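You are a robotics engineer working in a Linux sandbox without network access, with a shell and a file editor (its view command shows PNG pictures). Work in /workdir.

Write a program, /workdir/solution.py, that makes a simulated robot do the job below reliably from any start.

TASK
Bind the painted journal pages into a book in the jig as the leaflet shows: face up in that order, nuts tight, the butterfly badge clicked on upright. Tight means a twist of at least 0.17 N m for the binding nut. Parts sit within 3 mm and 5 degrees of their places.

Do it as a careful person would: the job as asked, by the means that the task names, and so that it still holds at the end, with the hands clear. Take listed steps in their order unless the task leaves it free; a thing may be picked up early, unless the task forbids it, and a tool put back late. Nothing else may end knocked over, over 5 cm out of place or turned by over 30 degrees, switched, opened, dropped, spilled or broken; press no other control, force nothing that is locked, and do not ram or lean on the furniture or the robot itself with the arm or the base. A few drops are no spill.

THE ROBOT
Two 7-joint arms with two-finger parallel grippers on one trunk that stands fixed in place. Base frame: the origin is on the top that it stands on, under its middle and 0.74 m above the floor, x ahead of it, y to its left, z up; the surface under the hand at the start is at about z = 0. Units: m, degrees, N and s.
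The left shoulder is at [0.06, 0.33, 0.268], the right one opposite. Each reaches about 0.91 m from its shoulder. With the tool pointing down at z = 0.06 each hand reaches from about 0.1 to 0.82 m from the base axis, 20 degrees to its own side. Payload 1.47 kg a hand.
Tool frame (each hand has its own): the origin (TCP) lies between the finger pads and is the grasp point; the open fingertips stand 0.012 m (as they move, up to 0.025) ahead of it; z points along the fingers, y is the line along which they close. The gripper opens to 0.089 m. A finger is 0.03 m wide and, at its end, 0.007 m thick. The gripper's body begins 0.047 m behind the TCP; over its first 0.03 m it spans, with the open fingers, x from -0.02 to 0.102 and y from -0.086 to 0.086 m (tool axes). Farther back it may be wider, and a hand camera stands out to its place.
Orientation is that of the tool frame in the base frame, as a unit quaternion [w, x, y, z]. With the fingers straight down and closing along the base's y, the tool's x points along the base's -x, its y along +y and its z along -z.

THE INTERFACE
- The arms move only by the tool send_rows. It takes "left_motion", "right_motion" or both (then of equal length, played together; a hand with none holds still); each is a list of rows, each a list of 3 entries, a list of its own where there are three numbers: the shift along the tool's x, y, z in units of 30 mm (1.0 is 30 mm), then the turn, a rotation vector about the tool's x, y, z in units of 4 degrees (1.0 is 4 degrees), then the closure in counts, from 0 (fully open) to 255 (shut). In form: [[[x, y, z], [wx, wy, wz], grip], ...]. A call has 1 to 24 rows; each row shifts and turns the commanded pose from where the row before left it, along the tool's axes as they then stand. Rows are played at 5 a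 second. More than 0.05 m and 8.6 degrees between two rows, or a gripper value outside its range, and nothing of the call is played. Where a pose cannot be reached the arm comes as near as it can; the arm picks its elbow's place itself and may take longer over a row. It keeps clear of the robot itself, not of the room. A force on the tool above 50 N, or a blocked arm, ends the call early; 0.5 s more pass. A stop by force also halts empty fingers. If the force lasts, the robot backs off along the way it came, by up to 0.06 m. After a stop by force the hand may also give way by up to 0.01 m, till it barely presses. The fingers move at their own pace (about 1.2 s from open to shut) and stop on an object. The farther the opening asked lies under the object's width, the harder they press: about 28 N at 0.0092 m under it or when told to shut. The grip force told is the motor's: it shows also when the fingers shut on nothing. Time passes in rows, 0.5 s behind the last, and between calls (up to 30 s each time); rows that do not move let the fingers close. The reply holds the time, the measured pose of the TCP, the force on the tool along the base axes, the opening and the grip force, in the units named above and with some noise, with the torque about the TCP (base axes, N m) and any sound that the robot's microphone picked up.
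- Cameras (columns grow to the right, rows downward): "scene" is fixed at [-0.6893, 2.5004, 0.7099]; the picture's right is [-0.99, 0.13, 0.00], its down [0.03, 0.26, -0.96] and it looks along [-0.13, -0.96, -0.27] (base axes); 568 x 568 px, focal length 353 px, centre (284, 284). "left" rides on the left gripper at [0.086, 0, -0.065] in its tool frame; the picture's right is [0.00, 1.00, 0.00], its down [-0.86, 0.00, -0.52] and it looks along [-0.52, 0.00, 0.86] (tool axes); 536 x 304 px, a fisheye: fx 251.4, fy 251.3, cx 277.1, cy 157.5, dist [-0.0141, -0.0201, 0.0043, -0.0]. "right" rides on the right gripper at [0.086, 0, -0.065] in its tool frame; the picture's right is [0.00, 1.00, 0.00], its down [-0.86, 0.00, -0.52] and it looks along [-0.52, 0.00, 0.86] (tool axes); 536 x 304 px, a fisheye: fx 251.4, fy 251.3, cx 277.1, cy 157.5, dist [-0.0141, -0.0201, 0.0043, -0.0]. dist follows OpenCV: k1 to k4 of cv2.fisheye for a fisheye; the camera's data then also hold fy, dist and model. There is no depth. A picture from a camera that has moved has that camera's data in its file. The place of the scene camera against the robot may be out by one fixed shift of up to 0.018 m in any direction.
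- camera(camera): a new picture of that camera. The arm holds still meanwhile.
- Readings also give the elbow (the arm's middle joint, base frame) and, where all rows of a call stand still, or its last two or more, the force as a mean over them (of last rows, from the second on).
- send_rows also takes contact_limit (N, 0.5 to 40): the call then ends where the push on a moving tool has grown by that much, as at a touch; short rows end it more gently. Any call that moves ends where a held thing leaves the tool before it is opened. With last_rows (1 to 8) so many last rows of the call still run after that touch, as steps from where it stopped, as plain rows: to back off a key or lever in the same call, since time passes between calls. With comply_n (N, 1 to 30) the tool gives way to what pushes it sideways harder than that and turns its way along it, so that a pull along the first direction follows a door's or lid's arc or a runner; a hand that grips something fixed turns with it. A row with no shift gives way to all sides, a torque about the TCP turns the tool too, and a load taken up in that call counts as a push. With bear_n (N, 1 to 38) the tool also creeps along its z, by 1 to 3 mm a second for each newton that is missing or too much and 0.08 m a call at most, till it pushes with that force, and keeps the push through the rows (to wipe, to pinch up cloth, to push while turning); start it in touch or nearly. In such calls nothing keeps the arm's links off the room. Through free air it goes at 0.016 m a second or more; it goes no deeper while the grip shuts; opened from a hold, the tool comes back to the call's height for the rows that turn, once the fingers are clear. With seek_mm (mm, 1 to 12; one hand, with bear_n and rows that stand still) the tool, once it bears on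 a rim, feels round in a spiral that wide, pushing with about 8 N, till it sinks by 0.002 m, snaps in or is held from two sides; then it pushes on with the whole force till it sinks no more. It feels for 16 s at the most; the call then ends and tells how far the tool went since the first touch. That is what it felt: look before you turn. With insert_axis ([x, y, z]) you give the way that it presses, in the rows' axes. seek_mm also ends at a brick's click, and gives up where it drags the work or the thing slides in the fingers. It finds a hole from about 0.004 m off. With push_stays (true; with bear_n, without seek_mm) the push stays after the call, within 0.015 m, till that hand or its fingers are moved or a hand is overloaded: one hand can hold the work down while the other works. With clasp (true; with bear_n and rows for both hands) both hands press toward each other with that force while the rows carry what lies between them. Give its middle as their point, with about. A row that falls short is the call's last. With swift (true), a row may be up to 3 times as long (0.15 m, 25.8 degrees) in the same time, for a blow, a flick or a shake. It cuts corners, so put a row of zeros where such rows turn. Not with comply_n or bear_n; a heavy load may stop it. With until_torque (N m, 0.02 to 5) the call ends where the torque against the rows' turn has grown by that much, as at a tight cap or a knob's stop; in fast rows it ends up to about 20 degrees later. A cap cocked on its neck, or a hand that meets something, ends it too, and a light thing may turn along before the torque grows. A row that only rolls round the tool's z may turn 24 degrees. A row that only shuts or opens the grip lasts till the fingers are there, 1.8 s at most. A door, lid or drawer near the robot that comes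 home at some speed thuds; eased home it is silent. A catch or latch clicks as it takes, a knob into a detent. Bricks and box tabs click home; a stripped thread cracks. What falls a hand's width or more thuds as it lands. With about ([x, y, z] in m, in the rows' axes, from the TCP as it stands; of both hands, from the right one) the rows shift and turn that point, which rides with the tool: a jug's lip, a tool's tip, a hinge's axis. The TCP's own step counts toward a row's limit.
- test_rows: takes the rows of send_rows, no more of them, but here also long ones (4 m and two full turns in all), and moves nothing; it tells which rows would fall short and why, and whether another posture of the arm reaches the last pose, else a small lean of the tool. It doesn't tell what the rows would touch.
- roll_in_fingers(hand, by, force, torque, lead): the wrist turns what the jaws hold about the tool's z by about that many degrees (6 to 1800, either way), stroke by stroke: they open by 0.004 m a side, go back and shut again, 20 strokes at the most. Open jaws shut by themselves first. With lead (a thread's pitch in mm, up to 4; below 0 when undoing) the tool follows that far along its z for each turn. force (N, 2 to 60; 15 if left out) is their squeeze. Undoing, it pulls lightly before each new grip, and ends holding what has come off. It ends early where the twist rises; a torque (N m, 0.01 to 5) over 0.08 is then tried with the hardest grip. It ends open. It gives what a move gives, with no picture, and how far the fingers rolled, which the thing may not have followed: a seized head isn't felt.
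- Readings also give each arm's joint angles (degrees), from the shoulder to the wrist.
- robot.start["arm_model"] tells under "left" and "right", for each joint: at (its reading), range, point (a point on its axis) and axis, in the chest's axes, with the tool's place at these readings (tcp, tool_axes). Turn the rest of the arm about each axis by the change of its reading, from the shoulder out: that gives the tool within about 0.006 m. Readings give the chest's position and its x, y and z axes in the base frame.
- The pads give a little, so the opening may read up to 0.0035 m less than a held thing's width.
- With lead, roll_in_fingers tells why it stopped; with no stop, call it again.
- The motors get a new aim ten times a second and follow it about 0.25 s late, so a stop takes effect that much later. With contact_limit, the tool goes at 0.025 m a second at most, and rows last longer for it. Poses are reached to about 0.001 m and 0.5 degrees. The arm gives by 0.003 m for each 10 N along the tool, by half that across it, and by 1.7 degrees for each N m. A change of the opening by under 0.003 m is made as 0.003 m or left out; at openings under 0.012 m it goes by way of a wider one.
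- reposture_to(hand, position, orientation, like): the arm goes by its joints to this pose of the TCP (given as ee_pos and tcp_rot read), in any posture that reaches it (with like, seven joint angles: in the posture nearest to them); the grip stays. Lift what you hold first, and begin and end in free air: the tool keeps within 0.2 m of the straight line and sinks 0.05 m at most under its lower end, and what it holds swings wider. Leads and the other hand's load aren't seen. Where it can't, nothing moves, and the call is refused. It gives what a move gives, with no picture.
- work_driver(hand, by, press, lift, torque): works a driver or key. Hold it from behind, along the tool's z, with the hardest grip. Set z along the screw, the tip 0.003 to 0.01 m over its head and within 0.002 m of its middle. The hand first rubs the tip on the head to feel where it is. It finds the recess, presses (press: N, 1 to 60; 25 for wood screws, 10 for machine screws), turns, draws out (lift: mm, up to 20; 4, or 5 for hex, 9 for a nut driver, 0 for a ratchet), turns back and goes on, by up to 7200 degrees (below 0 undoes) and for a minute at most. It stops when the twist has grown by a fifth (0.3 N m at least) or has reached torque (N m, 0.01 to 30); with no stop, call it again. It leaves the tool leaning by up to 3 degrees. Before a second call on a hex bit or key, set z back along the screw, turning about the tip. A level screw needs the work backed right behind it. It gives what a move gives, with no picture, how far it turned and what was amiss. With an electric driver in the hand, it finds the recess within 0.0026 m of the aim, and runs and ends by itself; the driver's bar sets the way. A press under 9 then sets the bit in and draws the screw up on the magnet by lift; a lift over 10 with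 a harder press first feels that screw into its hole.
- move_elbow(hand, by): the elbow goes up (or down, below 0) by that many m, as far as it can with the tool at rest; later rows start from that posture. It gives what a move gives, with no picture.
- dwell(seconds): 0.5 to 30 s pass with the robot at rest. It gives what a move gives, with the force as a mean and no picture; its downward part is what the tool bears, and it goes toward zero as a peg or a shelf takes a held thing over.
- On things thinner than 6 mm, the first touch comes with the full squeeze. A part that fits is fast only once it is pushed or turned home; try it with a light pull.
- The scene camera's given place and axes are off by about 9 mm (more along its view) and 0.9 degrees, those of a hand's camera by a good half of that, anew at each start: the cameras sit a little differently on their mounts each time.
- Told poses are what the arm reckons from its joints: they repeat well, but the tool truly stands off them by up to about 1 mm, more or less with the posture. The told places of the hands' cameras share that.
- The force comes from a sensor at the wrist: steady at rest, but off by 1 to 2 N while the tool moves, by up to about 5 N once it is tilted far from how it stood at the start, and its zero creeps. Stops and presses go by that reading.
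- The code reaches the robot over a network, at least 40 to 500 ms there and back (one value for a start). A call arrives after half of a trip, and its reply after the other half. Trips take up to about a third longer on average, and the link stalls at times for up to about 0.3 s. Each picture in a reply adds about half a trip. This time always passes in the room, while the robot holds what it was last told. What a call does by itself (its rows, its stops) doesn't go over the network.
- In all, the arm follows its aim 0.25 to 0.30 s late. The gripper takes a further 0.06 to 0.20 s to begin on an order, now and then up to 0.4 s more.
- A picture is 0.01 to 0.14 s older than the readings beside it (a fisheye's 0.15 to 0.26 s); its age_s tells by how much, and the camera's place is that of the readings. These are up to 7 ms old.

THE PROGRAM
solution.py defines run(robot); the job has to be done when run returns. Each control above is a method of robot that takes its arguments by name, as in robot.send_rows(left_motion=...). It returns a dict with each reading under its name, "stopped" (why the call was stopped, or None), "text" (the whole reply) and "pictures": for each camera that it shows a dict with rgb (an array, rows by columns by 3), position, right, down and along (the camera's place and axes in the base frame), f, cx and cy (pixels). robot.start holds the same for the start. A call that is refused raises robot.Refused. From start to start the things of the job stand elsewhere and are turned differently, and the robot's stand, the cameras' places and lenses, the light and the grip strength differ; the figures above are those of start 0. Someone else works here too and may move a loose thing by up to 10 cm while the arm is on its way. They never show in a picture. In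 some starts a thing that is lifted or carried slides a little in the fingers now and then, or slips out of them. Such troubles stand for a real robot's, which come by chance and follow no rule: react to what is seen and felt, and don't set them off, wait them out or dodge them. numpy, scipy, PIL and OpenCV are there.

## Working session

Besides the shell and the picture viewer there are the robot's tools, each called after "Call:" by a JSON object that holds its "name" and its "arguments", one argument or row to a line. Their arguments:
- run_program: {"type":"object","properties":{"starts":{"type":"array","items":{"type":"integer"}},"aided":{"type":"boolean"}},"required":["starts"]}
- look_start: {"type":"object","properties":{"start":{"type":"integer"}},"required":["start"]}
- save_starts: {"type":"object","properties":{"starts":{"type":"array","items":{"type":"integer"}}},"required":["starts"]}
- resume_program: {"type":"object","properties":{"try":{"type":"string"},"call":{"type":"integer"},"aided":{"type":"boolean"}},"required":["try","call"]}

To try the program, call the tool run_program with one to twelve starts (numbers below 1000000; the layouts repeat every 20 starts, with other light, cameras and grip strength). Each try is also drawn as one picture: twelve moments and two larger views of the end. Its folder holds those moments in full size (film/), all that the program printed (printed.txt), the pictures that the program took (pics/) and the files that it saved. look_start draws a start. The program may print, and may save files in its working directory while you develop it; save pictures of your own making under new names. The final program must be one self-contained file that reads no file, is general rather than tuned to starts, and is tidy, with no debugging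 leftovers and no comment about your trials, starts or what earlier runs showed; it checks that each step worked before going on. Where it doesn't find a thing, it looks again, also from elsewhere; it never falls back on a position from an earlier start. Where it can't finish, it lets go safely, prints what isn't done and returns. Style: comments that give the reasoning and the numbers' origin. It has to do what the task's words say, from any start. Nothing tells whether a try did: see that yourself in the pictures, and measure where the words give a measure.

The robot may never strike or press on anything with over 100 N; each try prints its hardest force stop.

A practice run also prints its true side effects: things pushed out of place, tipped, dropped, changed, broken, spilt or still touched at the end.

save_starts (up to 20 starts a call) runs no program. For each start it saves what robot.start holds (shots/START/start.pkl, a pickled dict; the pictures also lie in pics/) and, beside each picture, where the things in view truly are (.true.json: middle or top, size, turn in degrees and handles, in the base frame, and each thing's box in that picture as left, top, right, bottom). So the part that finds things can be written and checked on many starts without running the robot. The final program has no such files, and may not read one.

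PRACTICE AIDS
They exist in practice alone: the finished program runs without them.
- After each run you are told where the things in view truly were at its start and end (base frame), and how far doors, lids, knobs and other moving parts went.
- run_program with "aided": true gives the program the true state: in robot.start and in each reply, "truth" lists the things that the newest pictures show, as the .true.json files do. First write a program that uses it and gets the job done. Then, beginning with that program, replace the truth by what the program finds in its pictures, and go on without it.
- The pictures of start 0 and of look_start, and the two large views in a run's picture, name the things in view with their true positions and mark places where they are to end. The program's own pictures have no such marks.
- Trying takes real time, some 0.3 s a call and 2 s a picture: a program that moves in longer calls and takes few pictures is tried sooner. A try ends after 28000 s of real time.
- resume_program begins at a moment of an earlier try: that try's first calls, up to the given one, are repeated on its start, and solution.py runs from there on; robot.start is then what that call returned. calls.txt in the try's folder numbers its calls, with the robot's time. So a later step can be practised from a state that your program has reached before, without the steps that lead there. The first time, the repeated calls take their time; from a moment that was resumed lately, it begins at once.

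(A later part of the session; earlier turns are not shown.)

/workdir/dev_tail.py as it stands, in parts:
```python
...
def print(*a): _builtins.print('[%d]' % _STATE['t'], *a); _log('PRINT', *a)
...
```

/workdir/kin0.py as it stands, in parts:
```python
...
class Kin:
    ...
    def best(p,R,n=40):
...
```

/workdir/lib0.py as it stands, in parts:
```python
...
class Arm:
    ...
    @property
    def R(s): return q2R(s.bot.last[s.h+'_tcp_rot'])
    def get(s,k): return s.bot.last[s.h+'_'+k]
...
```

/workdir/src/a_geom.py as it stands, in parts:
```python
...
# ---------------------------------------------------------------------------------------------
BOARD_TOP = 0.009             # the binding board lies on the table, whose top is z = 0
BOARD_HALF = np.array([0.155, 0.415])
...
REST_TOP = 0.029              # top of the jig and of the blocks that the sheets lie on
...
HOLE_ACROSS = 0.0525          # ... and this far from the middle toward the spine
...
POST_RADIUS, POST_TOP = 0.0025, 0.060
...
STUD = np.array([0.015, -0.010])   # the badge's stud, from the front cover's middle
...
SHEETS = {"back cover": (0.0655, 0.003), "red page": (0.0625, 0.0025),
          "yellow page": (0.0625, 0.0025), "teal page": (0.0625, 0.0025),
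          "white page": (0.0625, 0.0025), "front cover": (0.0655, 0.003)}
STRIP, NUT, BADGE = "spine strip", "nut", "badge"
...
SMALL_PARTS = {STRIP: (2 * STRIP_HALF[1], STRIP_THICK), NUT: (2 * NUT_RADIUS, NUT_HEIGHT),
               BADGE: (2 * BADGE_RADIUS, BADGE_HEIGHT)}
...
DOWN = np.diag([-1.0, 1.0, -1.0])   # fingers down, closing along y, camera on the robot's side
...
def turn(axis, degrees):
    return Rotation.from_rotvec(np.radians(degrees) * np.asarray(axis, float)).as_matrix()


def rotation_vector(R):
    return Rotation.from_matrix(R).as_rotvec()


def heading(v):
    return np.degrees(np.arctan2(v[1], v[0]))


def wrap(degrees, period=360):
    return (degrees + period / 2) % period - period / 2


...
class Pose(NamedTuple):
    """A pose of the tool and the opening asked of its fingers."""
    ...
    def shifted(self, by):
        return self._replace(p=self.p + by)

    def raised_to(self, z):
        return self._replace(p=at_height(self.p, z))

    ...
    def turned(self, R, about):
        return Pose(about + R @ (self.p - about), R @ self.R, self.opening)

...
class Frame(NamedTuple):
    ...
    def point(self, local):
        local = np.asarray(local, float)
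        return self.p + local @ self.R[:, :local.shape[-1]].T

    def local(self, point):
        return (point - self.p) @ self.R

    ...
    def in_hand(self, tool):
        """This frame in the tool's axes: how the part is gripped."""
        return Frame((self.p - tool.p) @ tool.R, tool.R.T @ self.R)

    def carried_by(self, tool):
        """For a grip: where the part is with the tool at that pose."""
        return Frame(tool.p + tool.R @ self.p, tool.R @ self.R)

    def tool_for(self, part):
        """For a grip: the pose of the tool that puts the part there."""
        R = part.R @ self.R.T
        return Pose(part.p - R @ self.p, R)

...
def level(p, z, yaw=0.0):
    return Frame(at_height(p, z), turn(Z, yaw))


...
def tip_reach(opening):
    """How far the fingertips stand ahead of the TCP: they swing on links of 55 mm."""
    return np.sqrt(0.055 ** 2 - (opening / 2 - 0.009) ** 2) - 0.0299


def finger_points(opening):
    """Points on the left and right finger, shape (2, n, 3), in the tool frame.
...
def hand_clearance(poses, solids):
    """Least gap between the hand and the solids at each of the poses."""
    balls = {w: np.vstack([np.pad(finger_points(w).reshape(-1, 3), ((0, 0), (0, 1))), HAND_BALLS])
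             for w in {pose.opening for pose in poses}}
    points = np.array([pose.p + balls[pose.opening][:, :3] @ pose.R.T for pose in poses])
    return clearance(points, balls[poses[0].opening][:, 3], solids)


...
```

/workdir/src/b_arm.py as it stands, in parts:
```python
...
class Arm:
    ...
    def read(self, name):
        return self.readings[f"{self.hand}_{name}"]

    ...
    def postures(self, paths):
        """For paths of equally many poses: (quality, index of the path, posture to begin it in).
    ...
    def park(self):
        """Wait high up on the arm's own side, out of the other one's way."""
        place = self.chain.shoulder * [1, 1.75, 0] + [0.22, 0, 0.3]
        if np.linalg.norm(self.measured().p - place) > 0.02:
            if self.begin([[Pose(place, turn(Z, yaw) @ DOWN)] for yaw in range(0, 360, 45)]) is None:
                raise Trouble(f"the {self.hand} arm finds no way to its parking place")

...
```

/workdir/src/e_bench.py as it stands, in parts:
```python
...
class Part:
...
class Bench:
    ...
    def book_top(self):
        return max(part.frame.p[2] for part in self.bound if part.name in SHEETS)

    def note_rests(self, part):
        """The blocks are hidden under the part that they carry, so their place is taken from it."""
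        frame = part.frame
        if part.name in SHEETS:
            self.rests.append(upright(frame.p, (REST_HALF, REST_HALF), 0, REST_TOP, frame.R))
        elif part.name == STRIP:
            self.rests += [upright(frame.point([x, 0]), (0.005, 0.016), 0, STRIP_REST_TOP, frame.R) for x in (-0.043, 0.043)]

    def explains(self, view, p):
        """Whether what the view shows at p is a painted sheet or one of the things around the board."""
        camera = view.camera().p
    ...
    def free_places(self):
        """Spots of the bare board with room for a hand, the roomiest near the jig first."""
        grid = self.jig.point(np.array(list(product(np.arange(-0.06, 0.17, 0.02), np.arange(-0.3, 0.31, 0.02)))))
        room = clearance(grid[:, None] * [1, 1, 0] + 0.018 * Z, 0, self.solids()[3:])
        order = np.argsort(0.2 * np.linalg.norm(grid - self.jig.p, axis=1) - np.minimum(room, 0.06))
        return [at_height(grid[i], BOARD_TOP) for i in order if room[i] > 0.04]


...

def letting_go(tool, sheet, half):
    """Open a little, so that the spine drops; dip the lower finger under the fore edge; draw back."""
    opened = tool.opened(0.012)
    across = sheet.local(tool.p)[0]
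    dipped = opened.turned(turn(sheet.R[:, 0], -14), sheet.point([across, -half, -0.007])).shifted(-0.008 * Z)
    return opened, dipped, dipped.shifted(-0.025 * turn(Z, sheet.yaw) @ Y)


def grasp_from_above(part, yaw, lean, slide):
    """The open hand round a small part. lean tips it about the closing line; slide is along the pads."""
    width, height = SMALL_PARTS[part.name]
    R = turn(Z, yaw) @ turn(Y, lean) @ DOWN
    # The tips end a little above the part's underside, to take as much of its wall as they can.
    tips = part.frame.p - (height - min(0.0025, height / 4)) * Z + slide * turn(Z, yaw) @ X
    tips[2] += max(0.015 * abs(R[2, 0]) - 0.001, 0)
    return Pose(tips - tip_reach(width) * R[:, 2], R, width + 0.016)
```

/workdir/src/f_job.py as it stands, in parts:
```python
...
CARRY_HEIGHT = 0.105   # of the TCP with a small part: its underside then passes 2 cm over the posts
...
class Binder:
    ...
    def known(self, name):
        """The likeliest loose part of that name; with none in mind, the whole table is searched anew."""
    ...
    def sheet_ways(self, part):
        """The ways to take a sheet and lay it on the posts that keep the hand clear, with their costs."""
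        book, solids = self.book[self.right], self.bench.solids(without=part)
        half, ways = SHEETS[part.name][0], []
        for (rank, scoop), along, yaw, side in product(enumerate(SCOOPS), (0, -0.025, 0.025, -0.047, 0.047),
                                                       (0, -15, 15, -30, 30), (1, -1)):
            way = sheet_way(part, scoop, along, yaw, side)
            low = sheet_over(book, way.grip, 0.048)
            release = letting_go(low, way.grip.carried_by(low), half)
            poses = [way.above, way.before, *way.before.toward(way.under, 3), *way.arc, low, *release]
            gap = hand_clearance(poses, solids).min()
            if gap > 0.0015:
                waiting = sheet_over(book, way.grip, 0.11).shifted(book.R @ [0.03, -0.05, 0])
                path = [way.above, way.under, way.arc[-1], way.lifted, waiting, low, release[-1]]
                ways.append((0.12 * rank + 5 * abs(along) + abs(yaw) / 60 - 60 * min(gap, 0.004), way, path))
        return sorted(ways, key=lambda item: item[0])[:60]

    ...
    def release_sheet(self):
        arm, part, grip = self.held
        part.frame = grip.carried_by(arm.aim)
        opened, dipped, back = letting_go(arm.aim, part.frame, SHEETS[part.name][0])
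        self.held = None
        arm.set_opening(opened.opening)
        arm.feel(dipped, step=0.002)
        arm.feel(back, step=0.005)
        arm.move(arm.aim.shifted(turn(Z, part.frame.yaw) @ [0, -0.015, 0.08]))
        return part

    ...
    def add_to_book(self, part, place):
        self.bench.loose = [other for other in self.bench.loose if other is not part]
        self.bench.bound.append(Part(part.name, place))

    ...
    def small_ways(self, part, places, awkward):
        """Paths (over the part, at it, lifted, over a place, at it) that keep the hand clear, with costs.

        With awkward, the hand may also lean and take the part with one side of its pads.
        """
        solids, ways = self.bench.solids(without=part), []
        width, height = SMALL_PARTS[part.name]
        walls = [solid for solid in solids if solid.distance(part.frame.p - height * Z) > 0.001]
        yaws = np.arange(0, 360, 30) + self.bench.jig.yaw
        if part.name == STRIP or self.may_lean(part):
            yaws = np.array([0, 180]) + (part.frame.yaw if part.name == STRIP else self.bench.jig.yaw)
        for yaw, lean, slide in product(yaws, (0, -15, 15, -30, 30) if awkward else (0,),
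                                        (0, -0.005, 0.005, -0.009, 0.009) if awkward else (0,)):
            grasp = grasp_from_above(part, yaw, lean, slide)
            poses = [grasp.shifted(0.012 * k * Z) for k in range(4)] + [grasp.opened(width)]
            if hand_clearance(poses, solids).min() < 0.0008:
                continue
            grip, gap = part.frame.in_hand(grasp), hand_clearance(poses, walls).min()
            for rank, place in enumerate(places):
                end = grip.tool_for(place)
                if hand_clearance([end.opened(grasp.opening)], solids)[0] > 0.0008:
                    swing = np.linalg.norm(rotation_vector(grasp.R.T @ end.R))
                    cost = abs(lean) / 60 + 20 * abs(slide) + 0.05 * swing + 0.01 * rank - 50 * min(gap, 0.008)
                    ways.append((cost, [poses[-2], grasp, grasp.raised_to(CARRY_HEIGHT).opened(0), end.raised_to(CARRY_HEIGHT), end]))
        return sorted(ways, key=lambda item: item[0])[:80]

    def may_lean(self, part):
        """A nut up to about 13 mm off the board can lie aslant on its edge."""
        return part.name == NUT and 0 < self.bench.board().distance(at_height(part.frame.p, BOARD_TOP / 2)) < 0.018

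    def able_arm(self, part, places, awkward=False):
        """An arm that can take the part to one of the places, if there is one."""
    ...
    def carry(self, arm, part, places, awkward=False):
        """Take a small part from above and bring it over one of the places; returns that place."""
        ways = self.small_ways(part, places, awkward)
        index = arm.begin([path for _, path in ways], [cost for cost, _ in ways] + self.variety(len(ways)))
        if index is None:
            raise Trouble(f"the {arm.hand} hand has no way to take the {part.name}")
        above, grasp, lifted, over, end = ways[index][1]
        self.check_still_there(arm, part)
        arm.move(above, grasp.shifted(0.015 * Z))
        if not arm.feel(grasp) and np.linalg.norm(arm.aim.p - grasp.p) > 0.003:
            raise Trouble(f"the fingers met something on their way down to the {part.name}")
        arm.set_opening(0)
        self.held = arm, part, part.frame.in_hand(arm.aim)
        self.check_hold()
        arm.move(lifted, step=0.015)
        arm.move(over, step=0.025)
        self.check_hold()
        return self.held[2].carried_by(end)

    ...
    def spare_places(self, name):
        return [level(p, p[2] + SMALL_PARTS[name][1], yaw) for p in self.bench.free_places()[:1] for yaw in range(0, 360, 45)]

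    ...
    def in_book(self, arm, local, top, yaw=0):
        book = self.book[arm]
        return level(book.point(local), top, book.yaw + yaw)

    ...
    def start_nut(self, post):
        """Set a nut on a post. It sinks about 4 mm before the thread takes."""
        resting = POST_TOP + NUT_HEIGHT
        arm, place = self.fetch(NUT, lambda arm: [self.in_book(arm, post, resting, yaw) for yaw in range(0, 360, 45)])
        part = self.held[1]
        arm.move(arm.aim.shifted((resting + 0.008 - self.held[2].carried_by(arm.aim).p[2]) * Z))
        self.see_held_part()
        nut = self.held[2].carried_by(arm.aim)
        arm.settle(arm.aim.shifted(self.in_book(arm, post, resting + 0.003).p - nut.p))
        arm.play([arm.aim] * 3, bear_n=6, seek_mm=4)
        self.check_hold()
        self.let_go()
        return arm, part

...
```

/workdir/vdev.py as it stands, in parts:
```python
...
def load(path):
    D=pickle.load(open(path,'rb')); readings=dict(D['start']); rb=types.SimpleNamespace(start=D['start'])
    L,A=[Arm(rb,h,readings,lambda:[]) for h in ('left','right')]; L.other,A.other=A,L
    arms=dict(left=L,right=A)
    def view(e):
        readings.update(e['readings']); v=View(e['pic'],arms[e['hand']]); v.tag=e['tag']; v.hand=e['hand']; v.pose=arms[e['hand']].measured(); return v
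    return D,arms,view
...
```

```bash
        return arm, part

    def bind_nut(self, post):
        strip_top = self.bench.book_top() + STRIP_THICK
        started = POST_TOP + NUT_HEIGHT - 0.004
        arm = self.right
        if not (self.failures and self.seen_at(arm, NUT, self.in_book(arm, post, started))):
            arm, part = self.start_nut(post)
            if self.seen_at(arm, NUT, self.in_book(arm, post, started)) is None:
                raise Trouble("the nut does not sit on the post")
            self.bench.loose.remove(part)
        nut = Part(NUT, self.in_book(arm, post, started))
        grasps = [grasp_from_above(nut, yaw, 0, 0) for yaw in range(0, 360, 45)]
        index = arm.begin([[grasp.shifted(0.04 * Z), grasp, grasp.turned(turn(Z, 75), grasp.p), grasp.turned(turn(Z, -75), grasp.p)]
                           for grasp in grasps])
        if index is None:
            raise Trouble("the hand cannot be brought over the nut")
        arm.move(grasps[index].shifted(0.04 * Z), grasps[index].shifted(0.015 * Z))
        if not arm.feel(grasps[index]):
            raise Trouble("the fingers met something on their way down to the nut")
        # The thread has a pitch of 1 mm and 6 mm to go; a call makes nearly three turns.
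        for _ in range(5):
            reply = arm.call("roll_in_fingers", hand=arm.hand, by=1800, force=15, torque=TIGHT, lead=1.0)
            arm.aim = arm.measured()
            if reply["stopped"]:
                break
        arm.move(arm.aim.shifted(0.04 * Z), step=0.015)
        if "rose to the torque" not in (reply["stopped"] or ""):
            raise Trouble(f"the nut did not get tight: {reply['stopped']}")
        place = self.in_book(arm, post, strip_top + NUT_HEIGHT)
        frame = self.seen_at(arm, NUT, place)
        if frame is None or abs(frame.p[2] - place.p[2]) > 0.004:
            raise Trouble("the nut is not down on the strip")
        self.add_to_book(nut, place)

    def bind_badge(self):
        home = self.bench.book_top() + BADGE_HEIGHT
        arm = self.right
        if not (self.failures and self.seen_at(arm, BADGE, self.in_book(arm, STUD, home))):
            arm, place = self.fetch(BADGE, lambda arm: [self.in_book(arm, STUD, home)])
            arm.move(self.held[2].tool_for(place).shifted((STUD_HEIGHT + 0.008) * Z))
            self.see_held_part()
            badge = self.held[2].carried_by(arm.aim)
            upright_pose = arm.aim.turned(turn(Z, wrap(place.yaw - badge.yaw)), badge.p)
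            arm.settle(upright_pose.shifted(place.p + (STUD_HEIGHT + 0.003) * Z - badge.p))
            arm.play([arm.aim] * 3, bear_n=5, seek_mm=4)
            self.let_go()
        place = self.in_book(arm, STUD, home)
        frame = self.seen_at(arm, BADGE, place)
        if frame is None:
            raise Trouble("the badge does not sit on its stud")
        self.bench.loose = [part for part in self.bench.loose if part.name != BADGE]
        # Pushed by the jaws, the badge would slide between them: press it with the shut fingertips.
        touches = [Pose(at_height(frame.p, home + tip_reach(0)), turn(Z, yaw) @ DOWN) for yaw in range(0, 360, 45)]
        index = arm.begin([[touch.shifted(0.04 * Z), touch] for touch in touches])
        if index is None:
            raise Trouble("the hand cannot be brought over the badge")
        arm.set_opening(0)
        arm.move(touches[index].shifted(0.005 * Z), step=0.01)
        arm.play([arm.aim] * 12, bear_n=25)
        heard = arm.readings.get("heard")
        arm.move(arm.aim.shifted(0.04 * Z), step=0.015)
        arm.set_opening(FULL_OPENING)
        if not heard:
            raise Trouble("the badge did not click")
        frame = self.seen_at(arm, BADGE, place)
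        if frame is None or abs(wrap(frame.yaw - place.yaw)) > 3:
            raise Trouble("the badge is not upright")
        self.add_to_book(Part(BADGE, place), place)

    # Running the steps
    def make_safe(self):
        """After a mishap: take stock of what the hands hold, and bring them up into free air."""
        if self.held:
            arm, part, grip = self.held
            try:
                self.check_hold()
            except Trouble:
                self.held = None
                below = grip.carried_by(arm.measured())
                part.frame = level(below.p, part.frame.p[2], below.yaw)
        for arm in (self.right, self.left):
            if arm.aim.p[2] < CARRY_HEIGHT - 0.005:
                arm.play(arm.line([arm.aim.raised_to(CARRY_HEIGHT)], 0.015))
        if self.held and self.held[1].name not in SHEETS:
            arm, part, grip = self.held
            now = grip.carried_by(arm.aim)
            self.set_down(level(self.bench.free_places()[0], BOARD_TOP + SMALL_PARTS[part.name][1], now.yaw))

    def attempt(self, step):
        for self.failures in range(TRIES):
            try:
                if self.failures:
                    self.make_safe()
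                step()
                return True
            except Trouble as trouble:
                print(f"  {trouble}")
        return False

    def steps(self):
        yield "find the jig and the parts", self.find_everything
        for name in list(SHEETS)[1:]:
            yield f"lay the {name} on the posts", partial(self.bind_sheet, name)
        yield "lay the spine strip on the posts", self.bind_strip
        yield "tighten the far nut", partial(self.bind_nut, [HOLE_ALONG, HOLE_ACROSS])
        yield "tighten the near nut", partial(self.bind_nut, [-HOLE_ALONG, HOLE_ACROSS])
        yield "click the badge on", self.bind_badge


def run(robot):
    binder = Binder(robot)
    steps = list(binder.steps())
    while steps and binder.attempt(steps[0][1]):
        print(f"done: {steps.pop(0)[0]}")
    if steps:
        print("NOT done: " + "; ".join(text for text, _ in steps))
    try:
        binder.make_safe()
        binder.right.park()
        binder.left.park()
    except Trouble as trouble:
        print(trouble)
E
python3 - <<'E'
a=open('src/a_geom.py').read()
a=a.replace('from itertools import product','from functools import partial\nfrom itertools import product')
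open('src/a_geom.py','w').write(a)
d=open('src/d_parts.py').read()
d+='''

def find_back_cover(views):
    """Roughly where the back cover lies, by cameras that are not calibrated yet and may be 2 cm off."""
    half, thick = SHEETS["back cover"]
    seen = {"back cover": [], "front cover": []}
    for view, dz in product(views, np.arange(-0.024, 0.025, 0.008)):
        plane = level(view.camera().p, REST_TOP + thick + dz)
        for score, frame in find_rectangles(view, plane, np.full(2, half), np.array([0.15, 0.2]), np.arange(-9, 10, 3), 0.002, 0.7):
            seen.get(sheet_name(view, frame), []).append((score, frame))
    # With its label hidden, the front cover looks the same.
    fronts = [frame.p for _, frame in seen["front cover"]]
    backs = [item for item in seen["back cover"] if all(np.linalg.norm((item[1].p - p)[:2]) > 0.06 for p in fronts)]
    return max(backs, key=lambda item: item[0])[1] if backs else None
'''
open('src/d_parts.py','w').write(d)
E
cat > dev_tail.py <<'E'


# ---- development logging (not part of the final program)
import pickle as _pickle, builtins as _builtins, sys as _sys, time as _time
np.set_printoptions(precision=4, suppress=True, linewidth=200)
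_LOG = open('log.txt', 'w'); _STATE = dict(t=0, n=0, truth=[]); _PICS = []
def _log(*a): _builtins.print('%4d %6.1f' % (_STATE['n'], _STATE['t']), *a, file=_LOG, flush=True)
def print(*a): _builtins.print('[%d]' % _STATE['t'], *a); _log('PRINT', *a)
def _caller():
    f = _sys._getframe(2); names = []
    while f:
        if isinstance(f.f_locals.get('self'), Binder) and f.f_code.co_name not in ('attempt',) and f.f_code.co_name[0] != '_': names.append(f.f_code.co_name)
        f = f.f_back
    return '<'.join(names[:2])
def _tr(t): return '%s %s y%s t%s z%s' % (t['name'][:6], t['centre'], t['yaw'], t['tilt'], t['foot_top_z'])
class _Proxy:
    def __init__(s, robot): s._r = robot; s.start = robot.start; s.Refused = robot.Refused; s.readings = dict(robot.start)
    def __getattr__(s, name):
        def call(**kw):
            _STATE['n'] += 1
            try: r = getattr(s._r, name)(**kw)
            except s.Refused as e: _log(_caller(), name, 'REFUSED', str(e)[:160]); raise
            s.readings.update(r); _STATE['t'] = r.get('time', _STATE['t'])
            if 'truth' in r: _STATE['truth'] = [t for t in r['truth'] if 'yaw' in t]
            h = kw.get('hand') or kw.get('camera') or ('left' if 'left_motion' in kw else 'right')
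            extra = [l for l in r['text'].split('\n') if l and not l.startswith(('left_', 'right_', 'time', 'chest', 'left joints', 'right joints', 'truth'))]
            R = s.readings
            if name == 'test_rows': _log(_caller(), name, r['text'][:200].replace('\n', ' ')) if 'fall short' in r['text'] else 0
            elif name == 'camera':
                _PICS.append(dict(n=_STATE['n'], who=_caller(), hand=h, pic=r['pictures'][h], truth=_STATE['truth'], readings={k: R[k] for k in R if k.startswith(('left', 'right'))},
                                  lens={a.hand: a.lens.offset.copy() for a in (_STATE['b'].left, _STATE['b'].right)}))
                _log(_caller(), 'camera', h, '#%d' % (len(_PICS) - 1))
            elif name != 'dwell':
                _log(_caller(), name[:6], h[0], {k: v for k, v in kw.items() if k in ('contact_limit', 'bear_n', 'seek_mm')} or '', R[h + '_ee_pos'], 'w', R[h + '_grip_width'], 'F', R[h + '_force'],
                     np.round(R[h + '_joint angles']).astype(int).tolist() if name[0] == 'r' else '', extra or '')
            return r
        return call
_fit = fit
def fit(views, outline, frame, spread, *a, **k):
    r = _fit(views, outline, frame, spread, *a, **k); F = r[0]
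    near = [t for t in _STATE['truth'] if np.linalg.norm(np.array(t['centre'][:2]) - F.p[:2]) < .012 and 'board' not in t['name']]
    near = sorted(near, key=lambda t: abs(t['centre'][2] - F.p[2] + .003))[:1]
    _log('    fit', _caller(), F.p, 'y%.1f tilt%.1f sh%.2f' % (F.yaw, np.degrees(np.arccos(min(1, F.R[2, 2]))), r[1]), '| TRUE' * len(near), *map(_tr, near))
    return r
_init = Binder.__init__
def _init2(self, robot): _STATE['b'] = self; _init(self, robot)
Binder.__init__ = _init2
_run = run
def run(robot):
    try: _run(_Proxy(robot))
    finally:
        b = _STATE['b']
        _pickle.dump(dict(pics=_PICS, start={k: v for k, v in robot.start.items() if k != 'pictures'}, jig=b.bench.jig and tuple(b.bench.jig),
                          book={a.hand: f and tuple(f) for a, f in b.book.items()}), open('data.pkl', 'wb'))
E
cat > build.sh <<'E'
cd /workdir; if [ "$1" = dev ]; then cat src/*.py dev_tail.py > solution.py; else cat src/*.py > solution.py; fi; python3 -m py_compile solution.py && wc -l solution.py
E
sh build.sh dev; python3 -m pyflakes solution.py 2>&1 | head
```

```text
1678 solution.py
python3.13: No module named pyflakes
```

```bash
cd /workdir && cat > pdev.py <<'E'
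import pickle,glob,sys,types,json,time
exec(''.join(open(f).read() for f in sorted(glob.glob('/workdir/src/*.py'))))
np.set_printoptions(precision=3,suppress=True,linewidth=190)
class Fake:
    class Refused(Exception): pass
    def __init__(s,n): s.start=pickle.load(open(f'/workdir/shots/{n}/start.pkl','rb'))
    def reposture_to(s,hand,position,orientation,like): return {hand+'_ee_pos':position,hand+'_tcp_rot':orientation,hand+'_joint angles':like,'stopped':None}
    def test_rows(s,**k): return {'text':''}
def setup(n):
    b=Binder(Fake(n)); T={}
    for c in ['scene','left','right']:
        for t in json.load(open(f'/workdir/shots/{n}/pics/000_{c}.true.json'))['things']: T[(t['name'],tuple(t['centre']))]=t
    T=list(T.values()); J=np.array([t for t in T if t['name']=='binding board'][0]['centre'])-[.045,0,0]
    B=b.bench; B.jig=level(J,REST_TOP); B.bound=[Part('back cover',level(J,.032))]; b.book={a:level(J,POST_TOP) for a in (b.left,b.right)}
    for t in T:
        nm=[k for k in list(SHEETS)[1:]+[STRIP,NUT,BADGE] if k.split()[0] in t['name']]
        if nm:
            nm=nm[0]; z=REST_TOP+SHEETS[nm][1] if nm in SHEETS else .024 if nm==STRIP else (.011 if t['foot_top_z'][0]<.005 else .02)
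            p=Part(nm,level(t['centre'],z,t['yaw']+90)); B.loose.append(p); B.note_rests(p)
    b.left.park(); b.right.park()
    return b
E
cat > p1.py <<'E'
from pdev import *
for n in map(int,sys.argv[1:]):
    b=setup(n); B=b.bench; o='%2d %s'%(n,B.jig.p[:2]); t0=time.time()
    for name in list(SHEETS)[1:]:
        part=b.known(name); ways=b.sheet_ways(part); r=b.right.postures([w[2] for w in ways]) if ways else []
        if r:
            q,i,_=max(r,key=lambda c:c[0]-ways[c[1]][0]); w=ways[i][1]
            o+=' | %s n%d q%.2f th%d x%.0f y%d s%d'%(name[0],len({c[1] for c in r}),q,np.degrees(np.arcsin(-w.under.R[2,2])),part.frame.local(w.under.p)[0]*1000,wrap(heading(w.under.R[:,2])-90-part.frame.yaw),np.sign(w.under.R[2,1]))
        else: o+=' | %s NONE(%d)'%(name[0],len(ways))
        b.add_to_book(part,level(B.jig.p,B.book_top()+SHEETS[name][1]))
    o+=' ||'
    for part in list(B.loose):
        pl={STRIP:lambda a:[b.in_book(a,[0,HOLE_ACROSS],.05,y) for y in (0,180)],NUT:lambda a:[b.in_book(a,[-.036,HOLE_ACROSS],.071,y) for y in range(0,360,45)],BADGE:lambda a:[b.in_book(a,STUD,.056)]}[part.name]
        a=None if b.may_lean(part) else b.able_arm(part,pl); k=''
        if a is None: a=b.able_arm(part,lambda a:b.spare_places(part.name),True); k='*'
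        o+=' %s:%s%s'%(part.name[:2],a.hand[0] if a else 'NONE%s'%part.frame.p[:2],k)
    print(o,'%.0fs'%(time.time()-t0),flush=True)
E
(python3 p1.py 0 1 2 3 4 5 6 7 8 9 > /tmp/a.txt 2>&1 &  python3 p1.py 10 11 12 13 14 15 16 17 18 19 > /tmp/b.txt 2>&1; wait); cat /tmp/a.txt /tmp/b.txt
```

```text
 0 [ 0.286 -0.07 ] | r n58 q0.96 th35 x25 y0 s1 | y n9 q0.86 th50 x25 y0 s-1 | t n24 q0.89 th35 x47 y0 s1 | w n6 q0.91 th47 x25 y0 s1 | f NONE(0) || sp:r nu:r nu:r ba:r 6s
 1 [0.286 0.08 ] | r n53 q0.95 th35 x25 y0 s-1 | y n7 q0.82 th50 x-0 y0 s-1 | t n36 q0.83 th35 x-0 y0 s-1 | w n10 q0.86 th47 x0 y0 s-1 | f NONE(0) || sp:r nu:r nu:NONE[0.166 0.392]* ba:r 5s
 2 [ 0.286 -0.02 ] | r n33 q0.95 th35 x25 y0 s-1 | y n5 q0.85 th50 x25 y0 s-1 | t n24 q0.85 th35 x25 y0 s-1 | w n6 q0.87 th47 x25 y0 s-1 | f NONE(0) || sp:r nu:r* nu:r ba:r 6s
 3 [0.286 0.08 ] | r n53 q0.95 th35 x25 y0 s-1 | y n7 q0.82 th50 x-0 y0 s-1 | t n36 q0.83 th35 x-0 y0 s-1 | w n10 q0.86 th47 x0 y0 s-1 | f NONE(0) || sp:r nu:r nu:l* ba:r 6s
 4 [ 0.286 -0.02 ] | r n59 q0.95 th35 x25 y0 s-1 | y n9 q0.85 th50 x25 y0 s-1 | t n40 q0.85 th35 x25 y0 s-1 | w n10 q0.87 th47 x25 y0 s-1 | f NONE(0) || sp:r nu:r nu:NONE[0.17  0.291]* ba:r 6s
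 5 [ 0.236 -0.02 ] | r n41 q0.64 th35 x47 y0 s-1 | y n7 q0.40 th50 x25 y0 s-1 | t n32 q0.60 th35 x47 y0 s-1 | w n10 q0.55 th47 x47 y0 s1 | f NONE(0) || sp:r nu:r nu:r ba:r 5s
 6 [ 0.286 -0.12 ] | r n60 q0.86 th35 x-0 y0 s1 | y n9 q0.79 th50 x-0 y0 s-1 | t n40 q0.88 th35 x25 y0 s1 | w n10 q0.84 th47 x0 y0 s1 | f NONE(0) || sp:r nu:r nu:r* ba:r 6s
 7 [ 0.236 -0.12 ] | r n51 q0.82 th35 x47 y0 s-1 | y n8 q0.59 th50 x25 y0 s-1 | t n18 q0.57 th47 x47 y0 s-1 | w n10 q0.73 th47 x47 y0 s1 | f NONE(0) || sp:l nu:r nu:r ba:r 6s
 8 [ 0.286 -0.02 ] | r n59 q0.95 th35 x25 y0 s-1 | y n9 q0.85 th50 x25 y0 s-1 | t n40 q0.85 th35 x25 y0 s-1 | w n10 q0.87 th47 x25 y0 s-1 | f NONE(0) || sp:r nu:r nu:NONE[0.169 0.286]* ba:r 5s
 9 [ 0.236 -0.07 ] | r n42 q0.74 th35 x47 y0 s1 | y n7 q0.44 th50 x25 y0 s-1 | t n32 q0.67 th35 x47 y0 s1 | w n10 q0.69 th47 x47 y0 s1 | f NONE(0) || sp:l nu:r nu:r ba:r 6s
10 [ 0.286 -0.12 ] | r n60 q0.86 th35 x-0 y0 s1 | y n9 q0.79 th50 x-0 y0 s-1 | t n40 q0.88 th35 x25 y0 s1 | w n10 q0.84 th47 x0 y0 s1 | f NONE(0) || sp:r nu:r nu:r ba:r 6s
11 [ 0.286 -0.07 ] | r n58 q0.95 th35 x25 y0 s-1 | y n9 q0.86 th50 x25 y0 s-1 | t n40 q0.86 th35 x25 y0 s-1 | w n10 q0.88 th47 x25 y0 s-1 | f NONE(0) || sp:r nu:r nu:r ba:r 5s
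12 [ 0.286 -0.02 ] | r n59 q0.95 th35 x25 y0 s-1 | y n9 q0.85 th50 x25 y0 s-1 | t n40 q0.85 th35 x25 y0 s-1 | w n10 q0.87 th47 x25 y0 s-1 | f NONE(0) || sp:r nu:r nu:NONE[0.105 0.234]* ba:r 11s
13 [ 0.286 -0.07 ] | r n58 q0.95 th35 x25 y0 s-1 | y n9 q0.86 th50 x25 y0 s-1 | t n30 q0.86 th40 x25 y0 s-1 | w n10 q0.88 th47 x25 y0 s-1 | f NONE(0) || sp:r nu:r nu:r ba:r 6s
14 [ 0.236 -0.07 ] | r n42 q0.72 th35 x47 y0 s-1 | y n7 q0.44 th50 x25 y0 s-1 | t n26 q0.65 th35 x47 y0 s-1 | w n10 q0.60 th47 x47 y0 s1 | f NONE(0) || sp:r nu:r nu:r ba:r 6s
15 [0.286 0.08 ] | r n53 q0.95 th35 x25 y0 s-1 | y n7 q0.83 th50 x-0 y0 s-1 | t n35 q0.83 th35 x-0 y0 s-1 | w n10 q0.86 th47 x0 y0 s-1 | f NONE(0) || sp:r nu:r nu:r ba:r 5s
16 [ 0.286 -0.02 ] | r n59 q0.95 th35 x25 y0 s-1 | y n9 q0.85 th50 x25 y0 s-1 | t n40 q0.85 th35 x25 y0 s-1 | w n10 q0.87 th47 x25 y0 s-1 | f NONE(0) || sp:r nu:r nu:r* ba:r 5s
17 [0.286 0.03 ] | r n58 q0.85 th35 x-0 y0 s-1 | y n6 q0.74 th50 x-0 y0 s-1 | t n40 q0.73 th35 x-0 y0 s-1 | w n10 q0.75 th47 x0 y0 s-1 | f NONE(0) || sp:r nu:r nu:r ba:r 6s
18 [ 0.236 -0.07 ] | r n42 q0.65 th35 x47 y0 s-1 | y n7 q0.42 th50 x25 y0 s-1 | t n32 q0.62 th35 x47 y0 s-1 | w n10 q0.57 th47 x47 y0 s1 | f NONE(0) || sp:l nu:NONE[ 0.118 -0.01 ]* nu:r ba:r 5s
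19 [ 0.286 -0.02 ] | r n59 q0.95 th35 x25 y0 s-1 | y n9 q0.85 th50 x25 y0 s-1 | t n40 q0.85 th35 x25 y0 s-1 | w n10 q0.87 th47 x25 y0 s-1 | f NONE(0) || sp:r nu:NONE[0.107 0.02 ]* nu:r* ba:r 12s
```

```bash
cd /workdir && python3 - <<'E'
e=open('src/e_bench.py').read()
i=e.index('def letting_go'); j=e.index('def grasp_from_above')
e=e[:i]+'''def letting_go(tool, sheet, half, floor):
    """Open a little, so that the spine drops; dip the lower finger toward the floor; draw it out."""
    opened = tool.opened(0.012)
    across = sheet.local(tool.p)[0]
    dipped = opened.turned(turn(sheet.R[:, 0], -14), sheet.point([across, -half, -0.007]))
    tips = dipped.p[2] + finger_points(dipped.opening)[:, :8] @ dipped.R[2]
    dipped = dipped.shifted(-min(0.008, tips.min() - floor - 0.003) * Z)
    return opened, dipped, dipped.shifted(-0.025 * turn(Z, sheet.yaw) @ Y)


'''+e[j:]
open('src/e_bench.py','w').write(e)
f=open('src/f_job.py').read()
f=f.replace("letting_go(low, way.grip.carried_by(low), half)","letting_go(low, way.grip.carried_by(low), half, self.bench.book_top())")
f=f.replace("letting_go(arm.aim, part.frame, SHEETS[part.name][0])","letting_go(arm.aim, part.frame, SHEETS[part.name][0], self.bench.book_top())")
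i=f.index('        for yaw, lean, slide in product(yaws'); j=f.index('    def may_lean')
f=f[:i]+'''        for yaw, lean in product(yaws, range(-50, 51, 10) if awkward else (0,)):
            grasps = []
            for slide in (0, -0.005, 0.005, -0.009, 0.009) if awkward else (0,):
                grasp = grasp_from_above(part, yaw, lean, slide)
                poses = [grasp.shifted(0.012 * k * Z) for k in range(4)] + [grasp.opened(width)]
                if hand_clearance(poses, solids).min() > 0.0008:
                    gap = min(hand_clearance(poses, walls).min(), 0.008)
                    grasps.append((abs(lean) / 60 + 20 * abs(slide) - 50 * gap, grasp))
            if not grasps:
                continue
            cost, grasp = min(grasps, key=lambda item: item[0])
            ends = [part.frame.in_hand(grasp).tool_for(place) for place in places]
            gaps = hand_clearance([end.opened(grasp.opening) for end in ends], solids)
            swings = [np.linalg.norm(rotation_vector(grasp.R.T @ end.R)) for end in ends]
            for i in [i for i in np.argsort(swings) if gaps[i] > 0.0008][:3]:
                ways.append((cost + 0.05 * swings[i], [grasp.shifted(0.036 * Z), grasp, grasp.raised_to(CARRY_HEIGHT).opened(0),
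                                                       ends[i].raised_to(CARRY_HEIGHT), ends[i]]))
        return ways

'''+f[j:]
f=f.replace("for p in self.bench.free_places()[:1] for yaw in range(0, 360, 45)]","for p in self.bench.free_places()[:1] for yaw in range(0, 360, 90)]")
f=f.replace("[self.in_book(arm, post, resting, yaw) for yaw in range(0, 360, 45)]","[self.in_book(arm, post, resting, yaw) for yaw in range(0, 360, 90)]")
open('src/f_job.py','w').write(f)
E
sed -i 's/range(0,360,45)/range(0,360,90)/' p1.py
(python3 p1.py 1 2 3 4 5 6 7 > /tmp/a.txt 2>&1 &  python3 p1.py 8 9 12 16 18 19 > /tmp/b.txt 2>&1; wait); cat /tmp/a.txt /tmp/b.txt | sed 's/| r n.*| f/f/'
```

```text
 1 [0.286 0.08 ] f n60 q0.94 th34 x0 y0 s-1 || sp:r nu:r nu:l* ba:r 7s
 2 [ 0.286 -0.02 ] f n32 q0.92 th34 x25 y0 s-1 || sp:r nu:r* nu:r ba:r 6s
 3 [0.286 0.08 ] f n60 q0.94 th34 x0 y0 s-1 || sp:r nu:r nu:l* ba:r 7s
 4 [ 0.286 -0.02 ] f n58 q0.92 th34 x25 y0 s-1 || sp:r nu:r nu:NONE[0.17  0.291]* ba:r 7s
 5 [ 0.236 -0.02 ] f n46 q0.86 th33 x25 y18 s-1 || sp:r nu:r nu:r ba:r 6s
 6 [ 0.286 -0.12 ] f n60 q0.85 th34 x0 y0 s1 || sp:r nu:r nu:r* ba:r 7s
 7 [ 0.236 -0.12 ] f n47 q0.90 th33 x0 y18 s-1 || sp:l nu:r nu:r ba:r 6s
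 8 [ 0.286 -0.02 ] f n58 q0.92 th34 x25 y0 s-1 || sp:r nu:r nu:NONE[0.169 0.286]* ba:r 7s
 9 [ 0.236 -0.07 ] f n46 q0.95 th33 x25 y18 s1 || sp:l nu:r nu:r ba:r 7s
12 [ 0.286 -0.02 ] f n58 q0.92 th34 x25 y0 s-1 || sp:r nu:r nu:r* ba:r 10s
16 [ 0.286 -0.02 ] f n58 q0.92 th34 x25 y0 s-1 || sp:r nu:r nu:r* ba:r 6s
18 [ 0.236 -0.07 ] f n46 q0.87 th33 x25 y18 s-1 || sp:l nu:r* nu:r ba:r 6s
19 [ 0.286 -0.02 ] f n58 q0.92 th34 x25 y0 s-1 || sp:r nu:r* nu:r* ba:r 10s
```

```bash
cd /workdir && cat > p2.py <<'E'
from pdev import *
for n in (4,8,1,18):
    b=setup(n); B=b.bench
    for name in list(SHEETS)[1:]: b.add_to_book(b.known(name),level(B.jig.p,B.book_top()+SHEETS[name][1]))
    part=[p for p in B.loose if b.may_lean(p)][0]; p0=part.frame.p.copy()
    for dx in (0,-.003):
        part.frame=level(p0+[dx,0,0],.011)
        ways=b.small_ways(part,b.spare_places(NUT),True)
        def d(w): g=w[1][1]; return '(%d,%d,%.0f)'%(round(heading(g.R[:,1])-90),np.degrees(np.arcsin(-g.R[0,2])),(g.p+tip_reach(.024)*g.R[:,2]-part.frame.p)[0]*1000)
        print(n,dx,b.spare_places(NUT)[0].p,'hand-ok',' '.join(sorted({d(w) for w in ways})))
        for a in (b.right,b.left):
            r=a.postures([w[1][:3] for w in ways]); r2=a.postures([w[1] for w in ways]); best={}
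            for q,i,_ in r: best.setdefault(d(ways[i]),round(q,2))
            print('   ',a.hand,len(r2),{k:float(v) for k,v in best.items()})
E
python3 p2.py
```

```text
4 0 [0.426 0.04  0.02 ] hand-ok (-180,-19,0) (-180,-29,-5) (-180,-40,-5) (-180,-50,0) (0,-19,0) (0,-29,-5) (0,-40,-5)
    right 0 {}
    left 0 {}
4 -0.003 [0.426 0.04  0.02 ] hand-ok (-180,-10,-9) (-180,-19,0) (-180,-29,-5) (-180,-40,0) (-180,-50,0) (-180,0,-9) (-180,10,-9) (-180,19,-9) (0,-10,-9) (0,-19,0) (0,-29,-5) (0,-40,0) (0,0,-9) (0,10,-9) (0,19,-9) (0,29,-9) (0,40,-9)
    right 83 {'(-180,19,-9)': 0.83, '(0,40,-9)': 0.67, '(-180,10,-9)': 0.21}
    left 15 {'(0,40,-9)': 0.26, '(-180,19,-9)': -0.04}
8 0 [0.286 0.12  0.02 ] hand-ok (-180,-10,-9) (-180,-19,0) (-180,-29,-5) (-180,-40,0) (-180,-50,0) (-180,0,-9) (0,-10,-9) (0,-19,0) (0,-29,-5) (0,-40,0) (0,0,-9)
    right 0 {}
    left 0 {}
8 -0.003 [0.286 0.12  0.02 ] hand-ok (-180,-10,-9) (-180,-19,0) (-180,-29,0) (-180,-40,0) (-180,-50,0) (-180,0,-9) (-180,10,-9) (-180,19,-9) (0,-10,-9) (0,-19,0) (0,-29,0) (0,-40,0) (0,0,-9) (0,10,-9) (0,19,-9) (0,29,-9) (0,40,-9)
    right 109 {'(-180,19,-9)': 0.83, '(0,40,-9)': 0.72, '(-180,10,-9)': 0.27}
    left 20 {'(0,40,-9)': 0.3, '(-180,19,-9)': -0.03}
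1 0 [0.426 0.08  0.02 ] hand-ok (-180,-10,-9) (-180,-19,0) (-180,-29,0) (-180,-40,0) (-180,-50,0) (-180,0,-9) (-180,10,-9) (-180,19,-9) (0,-10,-9) (0,-19,0) (0,-29,0) (0,-40,0) (0,0,-9) (0,10,-9) (0,19,-9) (0,29,-9) (0,40,-9)
    right 0 {}
    left 39 {'(0,40,-9)': 0.27, '(0,29,-9)': 0.25, '(-180,19,-9)': -0.05}
1 -0.003 [0.426 0.08  0.02 ] hand-ok (-180,-10,-9) (-180,-19,-9) (-180,-29,0) (-180,-40,0) (-180,-50,0) (-180,0,-9) (-180,10,-9) (-180,19,-9) (0,-10,-9) (0,-19,-9) (0,-29,0) (0,-40,0) (0,0,-9) (0,10,-9) (0,19,-9) (0,29,-9) (0,40,-5) (0,50,-9)
    right 0 {}
    left 36 {'(0,40,-5)': 0.25, '(0,29,-9)': 0.18, '(-180,19,-9)': -0.08}
18 0 [ 0.376 -0.07   0.02 ] hand-ok (-180,-10,-9) (-180,-19,0) (-180,-29,-5) (-180,-40,0) (-180,-50,0) (-180,0,-9) (0,-10,-9) (0,-19,0) (0,-29,-5) (0,-40,0) (0,0,-9) (0,10,-9) (0,40,-9)
    right 17 {'(0,40,-9)': 0.9}
    left 20 {'(0,40,-9)': 0.93}
18 -0.003 [ 0.376 -0.07   0.02 ] hand-ok (-180,-10,-9) (-180,-19,-9) (-180,-29,0) (-180,-40,0) (-180,-50,0) (-180,0,-9) (0,-10,-9) (0,-19,-9) (0,-29,0) (0,-40,0) (0,0,-9) (0,10,-9) (0,19,-9) (0,29,-9) (0,40,-9)
    right 18 {'(0,40,-9)': 0.84}
    left 20 {'(0,40,-9)': 0.87}
```

```bash
cd /workdir && python3 - <<'E'
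e=open('src/e_bench.py').read()
j=e.index('def grasp_from_above')
e=e[:j]+'''def grasp_from_above(part, yaw, lean=0, slide=0.0):
    """The open hand round a small part, or None if the pads would not reach down to its middle.

    lean tips the hand about its closing line; slide takes the part off the middle of the pads.
    """
    width, height = SMALL_PARTS[part.name]
    R = turn(Z, yaw) @ turn(Y, lean) @ DOWN
    # The tips' lower corner ends a little above the part's underside.
    room = height / 2 - min(0.002, height / 4) - 0.015 * abs(R[2, 0]) - slide * R[2, 0]
    bite = room / -R[2, 2]
    tips = part.frame.p - height / 2 * Z + R @ [-slide, 0, bite]
    return Pose(tips - tip_reach(width) * R[:, 2], R, width + 0.016) if bite > 0.001 else None
'''
open('src/e_bench.py','w').write(e)
f=open('src/f_job.py').read()
f=f.replace('''(0, -0.005, 0.005, -0.009, 0.009) if awkward else (0,):
                grasp = grasp_from_above(part, yaw, lean, slide)
''','''(0, -0.004, 0.004, -0.008, 0.008, -0.011, 0.011) if awkward else (0,):
                grasp = grasp_from_above(part, yaw, lean, slide)
                if grasp is None:
                    continue
''')
f=f.replace('''        if part.name == STRIP or self.may_lean(part):
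            yaws = np.array([0, 180]) + (part.frame.yaw if part.name == STRIP else self.bench.jig.yaw)
''','''        if part.name == STRIP:
            yaws = np.array([0, 180]) + part.frame.yaw
        elif self.may_lean(part):   # the jaws then have to close nearly along the board's edge
            yaws = np.array([0, -15, 15, 180, 165, 195]) + self.bench.jig.yaw
''')
f=f.replace("grasp_from_above(nut, yaw, 0, 0)","grasp_from_above(nut, yaw)")
f=f.replace("np.linalg.norm(arm.aim.p - grasp.p) > 0.003:","np.linalg.norm(arm.aim.p - grasp.p) > (0.008 if self.may_lean(part) else 0.003):")
open('src/f_job.py','w').write(f)
E
sed -i "s/for dx in (0,-.003)/for dx in (-.0015,-.003)/; s/print(n,dx,.*/print(n,dx,len(ways))/" p2.py; python3 p2.py | cut -c1-250; python3 p1.py 2 3 12 19 | sed 's/| r n.*| f/f/'
```

```text
4 -0.0015 29
    right 67 {'(-180,19,-11)': 0.83, '(-180,10,-11)': 0.18}
    left 9 {'(-180,19,-11)': -0.05}
4 -0.003 32
    right 83 {'(-180,19,-11)': 0.83, '(0,40,-9)': 0.66, '(-180,10,-11)': 0.11}
    left 13 {'(0,40,-9)': 0.28, '(-180,19,-11)': -0.06}
8 -0.0015 35
    right 109 {'(-180,19,-11)': 0.83, '(0,40,-9)': 0.78, '(-180,10,-11)': 0.24}
    left 20 {'(0,40,-9)': 0.28, '(-180,19,-11)': -0.04}
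8 -0.003 35
    right 109 {'(-180,19,-11)': 0.83, '(0,40,-9)': 0.71, '(-180,10,-11)': 0.17}
    left 18 {'(0,40,-9)': 0.31, '(-180,19,-11)': -0.05}
1 -0.0015 33
    right 0 {}
    left 36 {'(0,40,-9)': 0.31, '(0,29,-10)': 0.18, '(-180,19,-11)': -0.08}
1 -0.003 78
    right 0 {}
    left 47 {'(0,40,-9)': 0.34, '(0,29,-10)': 0.13, '(-165,19,-11)': -0.06, '(-180,19,-11)': -0.1, '(-15,0,-11)': -0.14, '(-195,19,-11)': -0.17, '(-195,0,-11)': -0.18}
18 -0.0015 28
    right 17 {'(0,40,-9)': 0.9}
    left 20 {'(0,40,-9)': 0.93}
18 -0.003 28
    right 18 {'(0,40,-9)': 0.85}
    left 20 {'(0,40,-9)': 0.87}
 2 [ 0.286 -0.02 ] f n32 q0.92 th34 x25 y0 s-1 || sp:r nu:r* nu:r ba:r 6s
 3 [0.286 0.08 ] f n60 q0.94 th34 x0 y0 s-1 || sp:r nu:r nu:l* ba:r 6s
12 [ 0.286 -0.02 ] f n58 q0.92 th34 x25 y0 s-1 || sp:r nu:r nu:r* ba:r 7s
19 [ 0.286 -0.02 ] f n58 q0.92 th34 x25 y0 s-1 || sp:r nu:r* nu:r* ba:r 7s
```

```bash
cd /workdir && sh build.sh dev
```

```text
1692 solution.py
```

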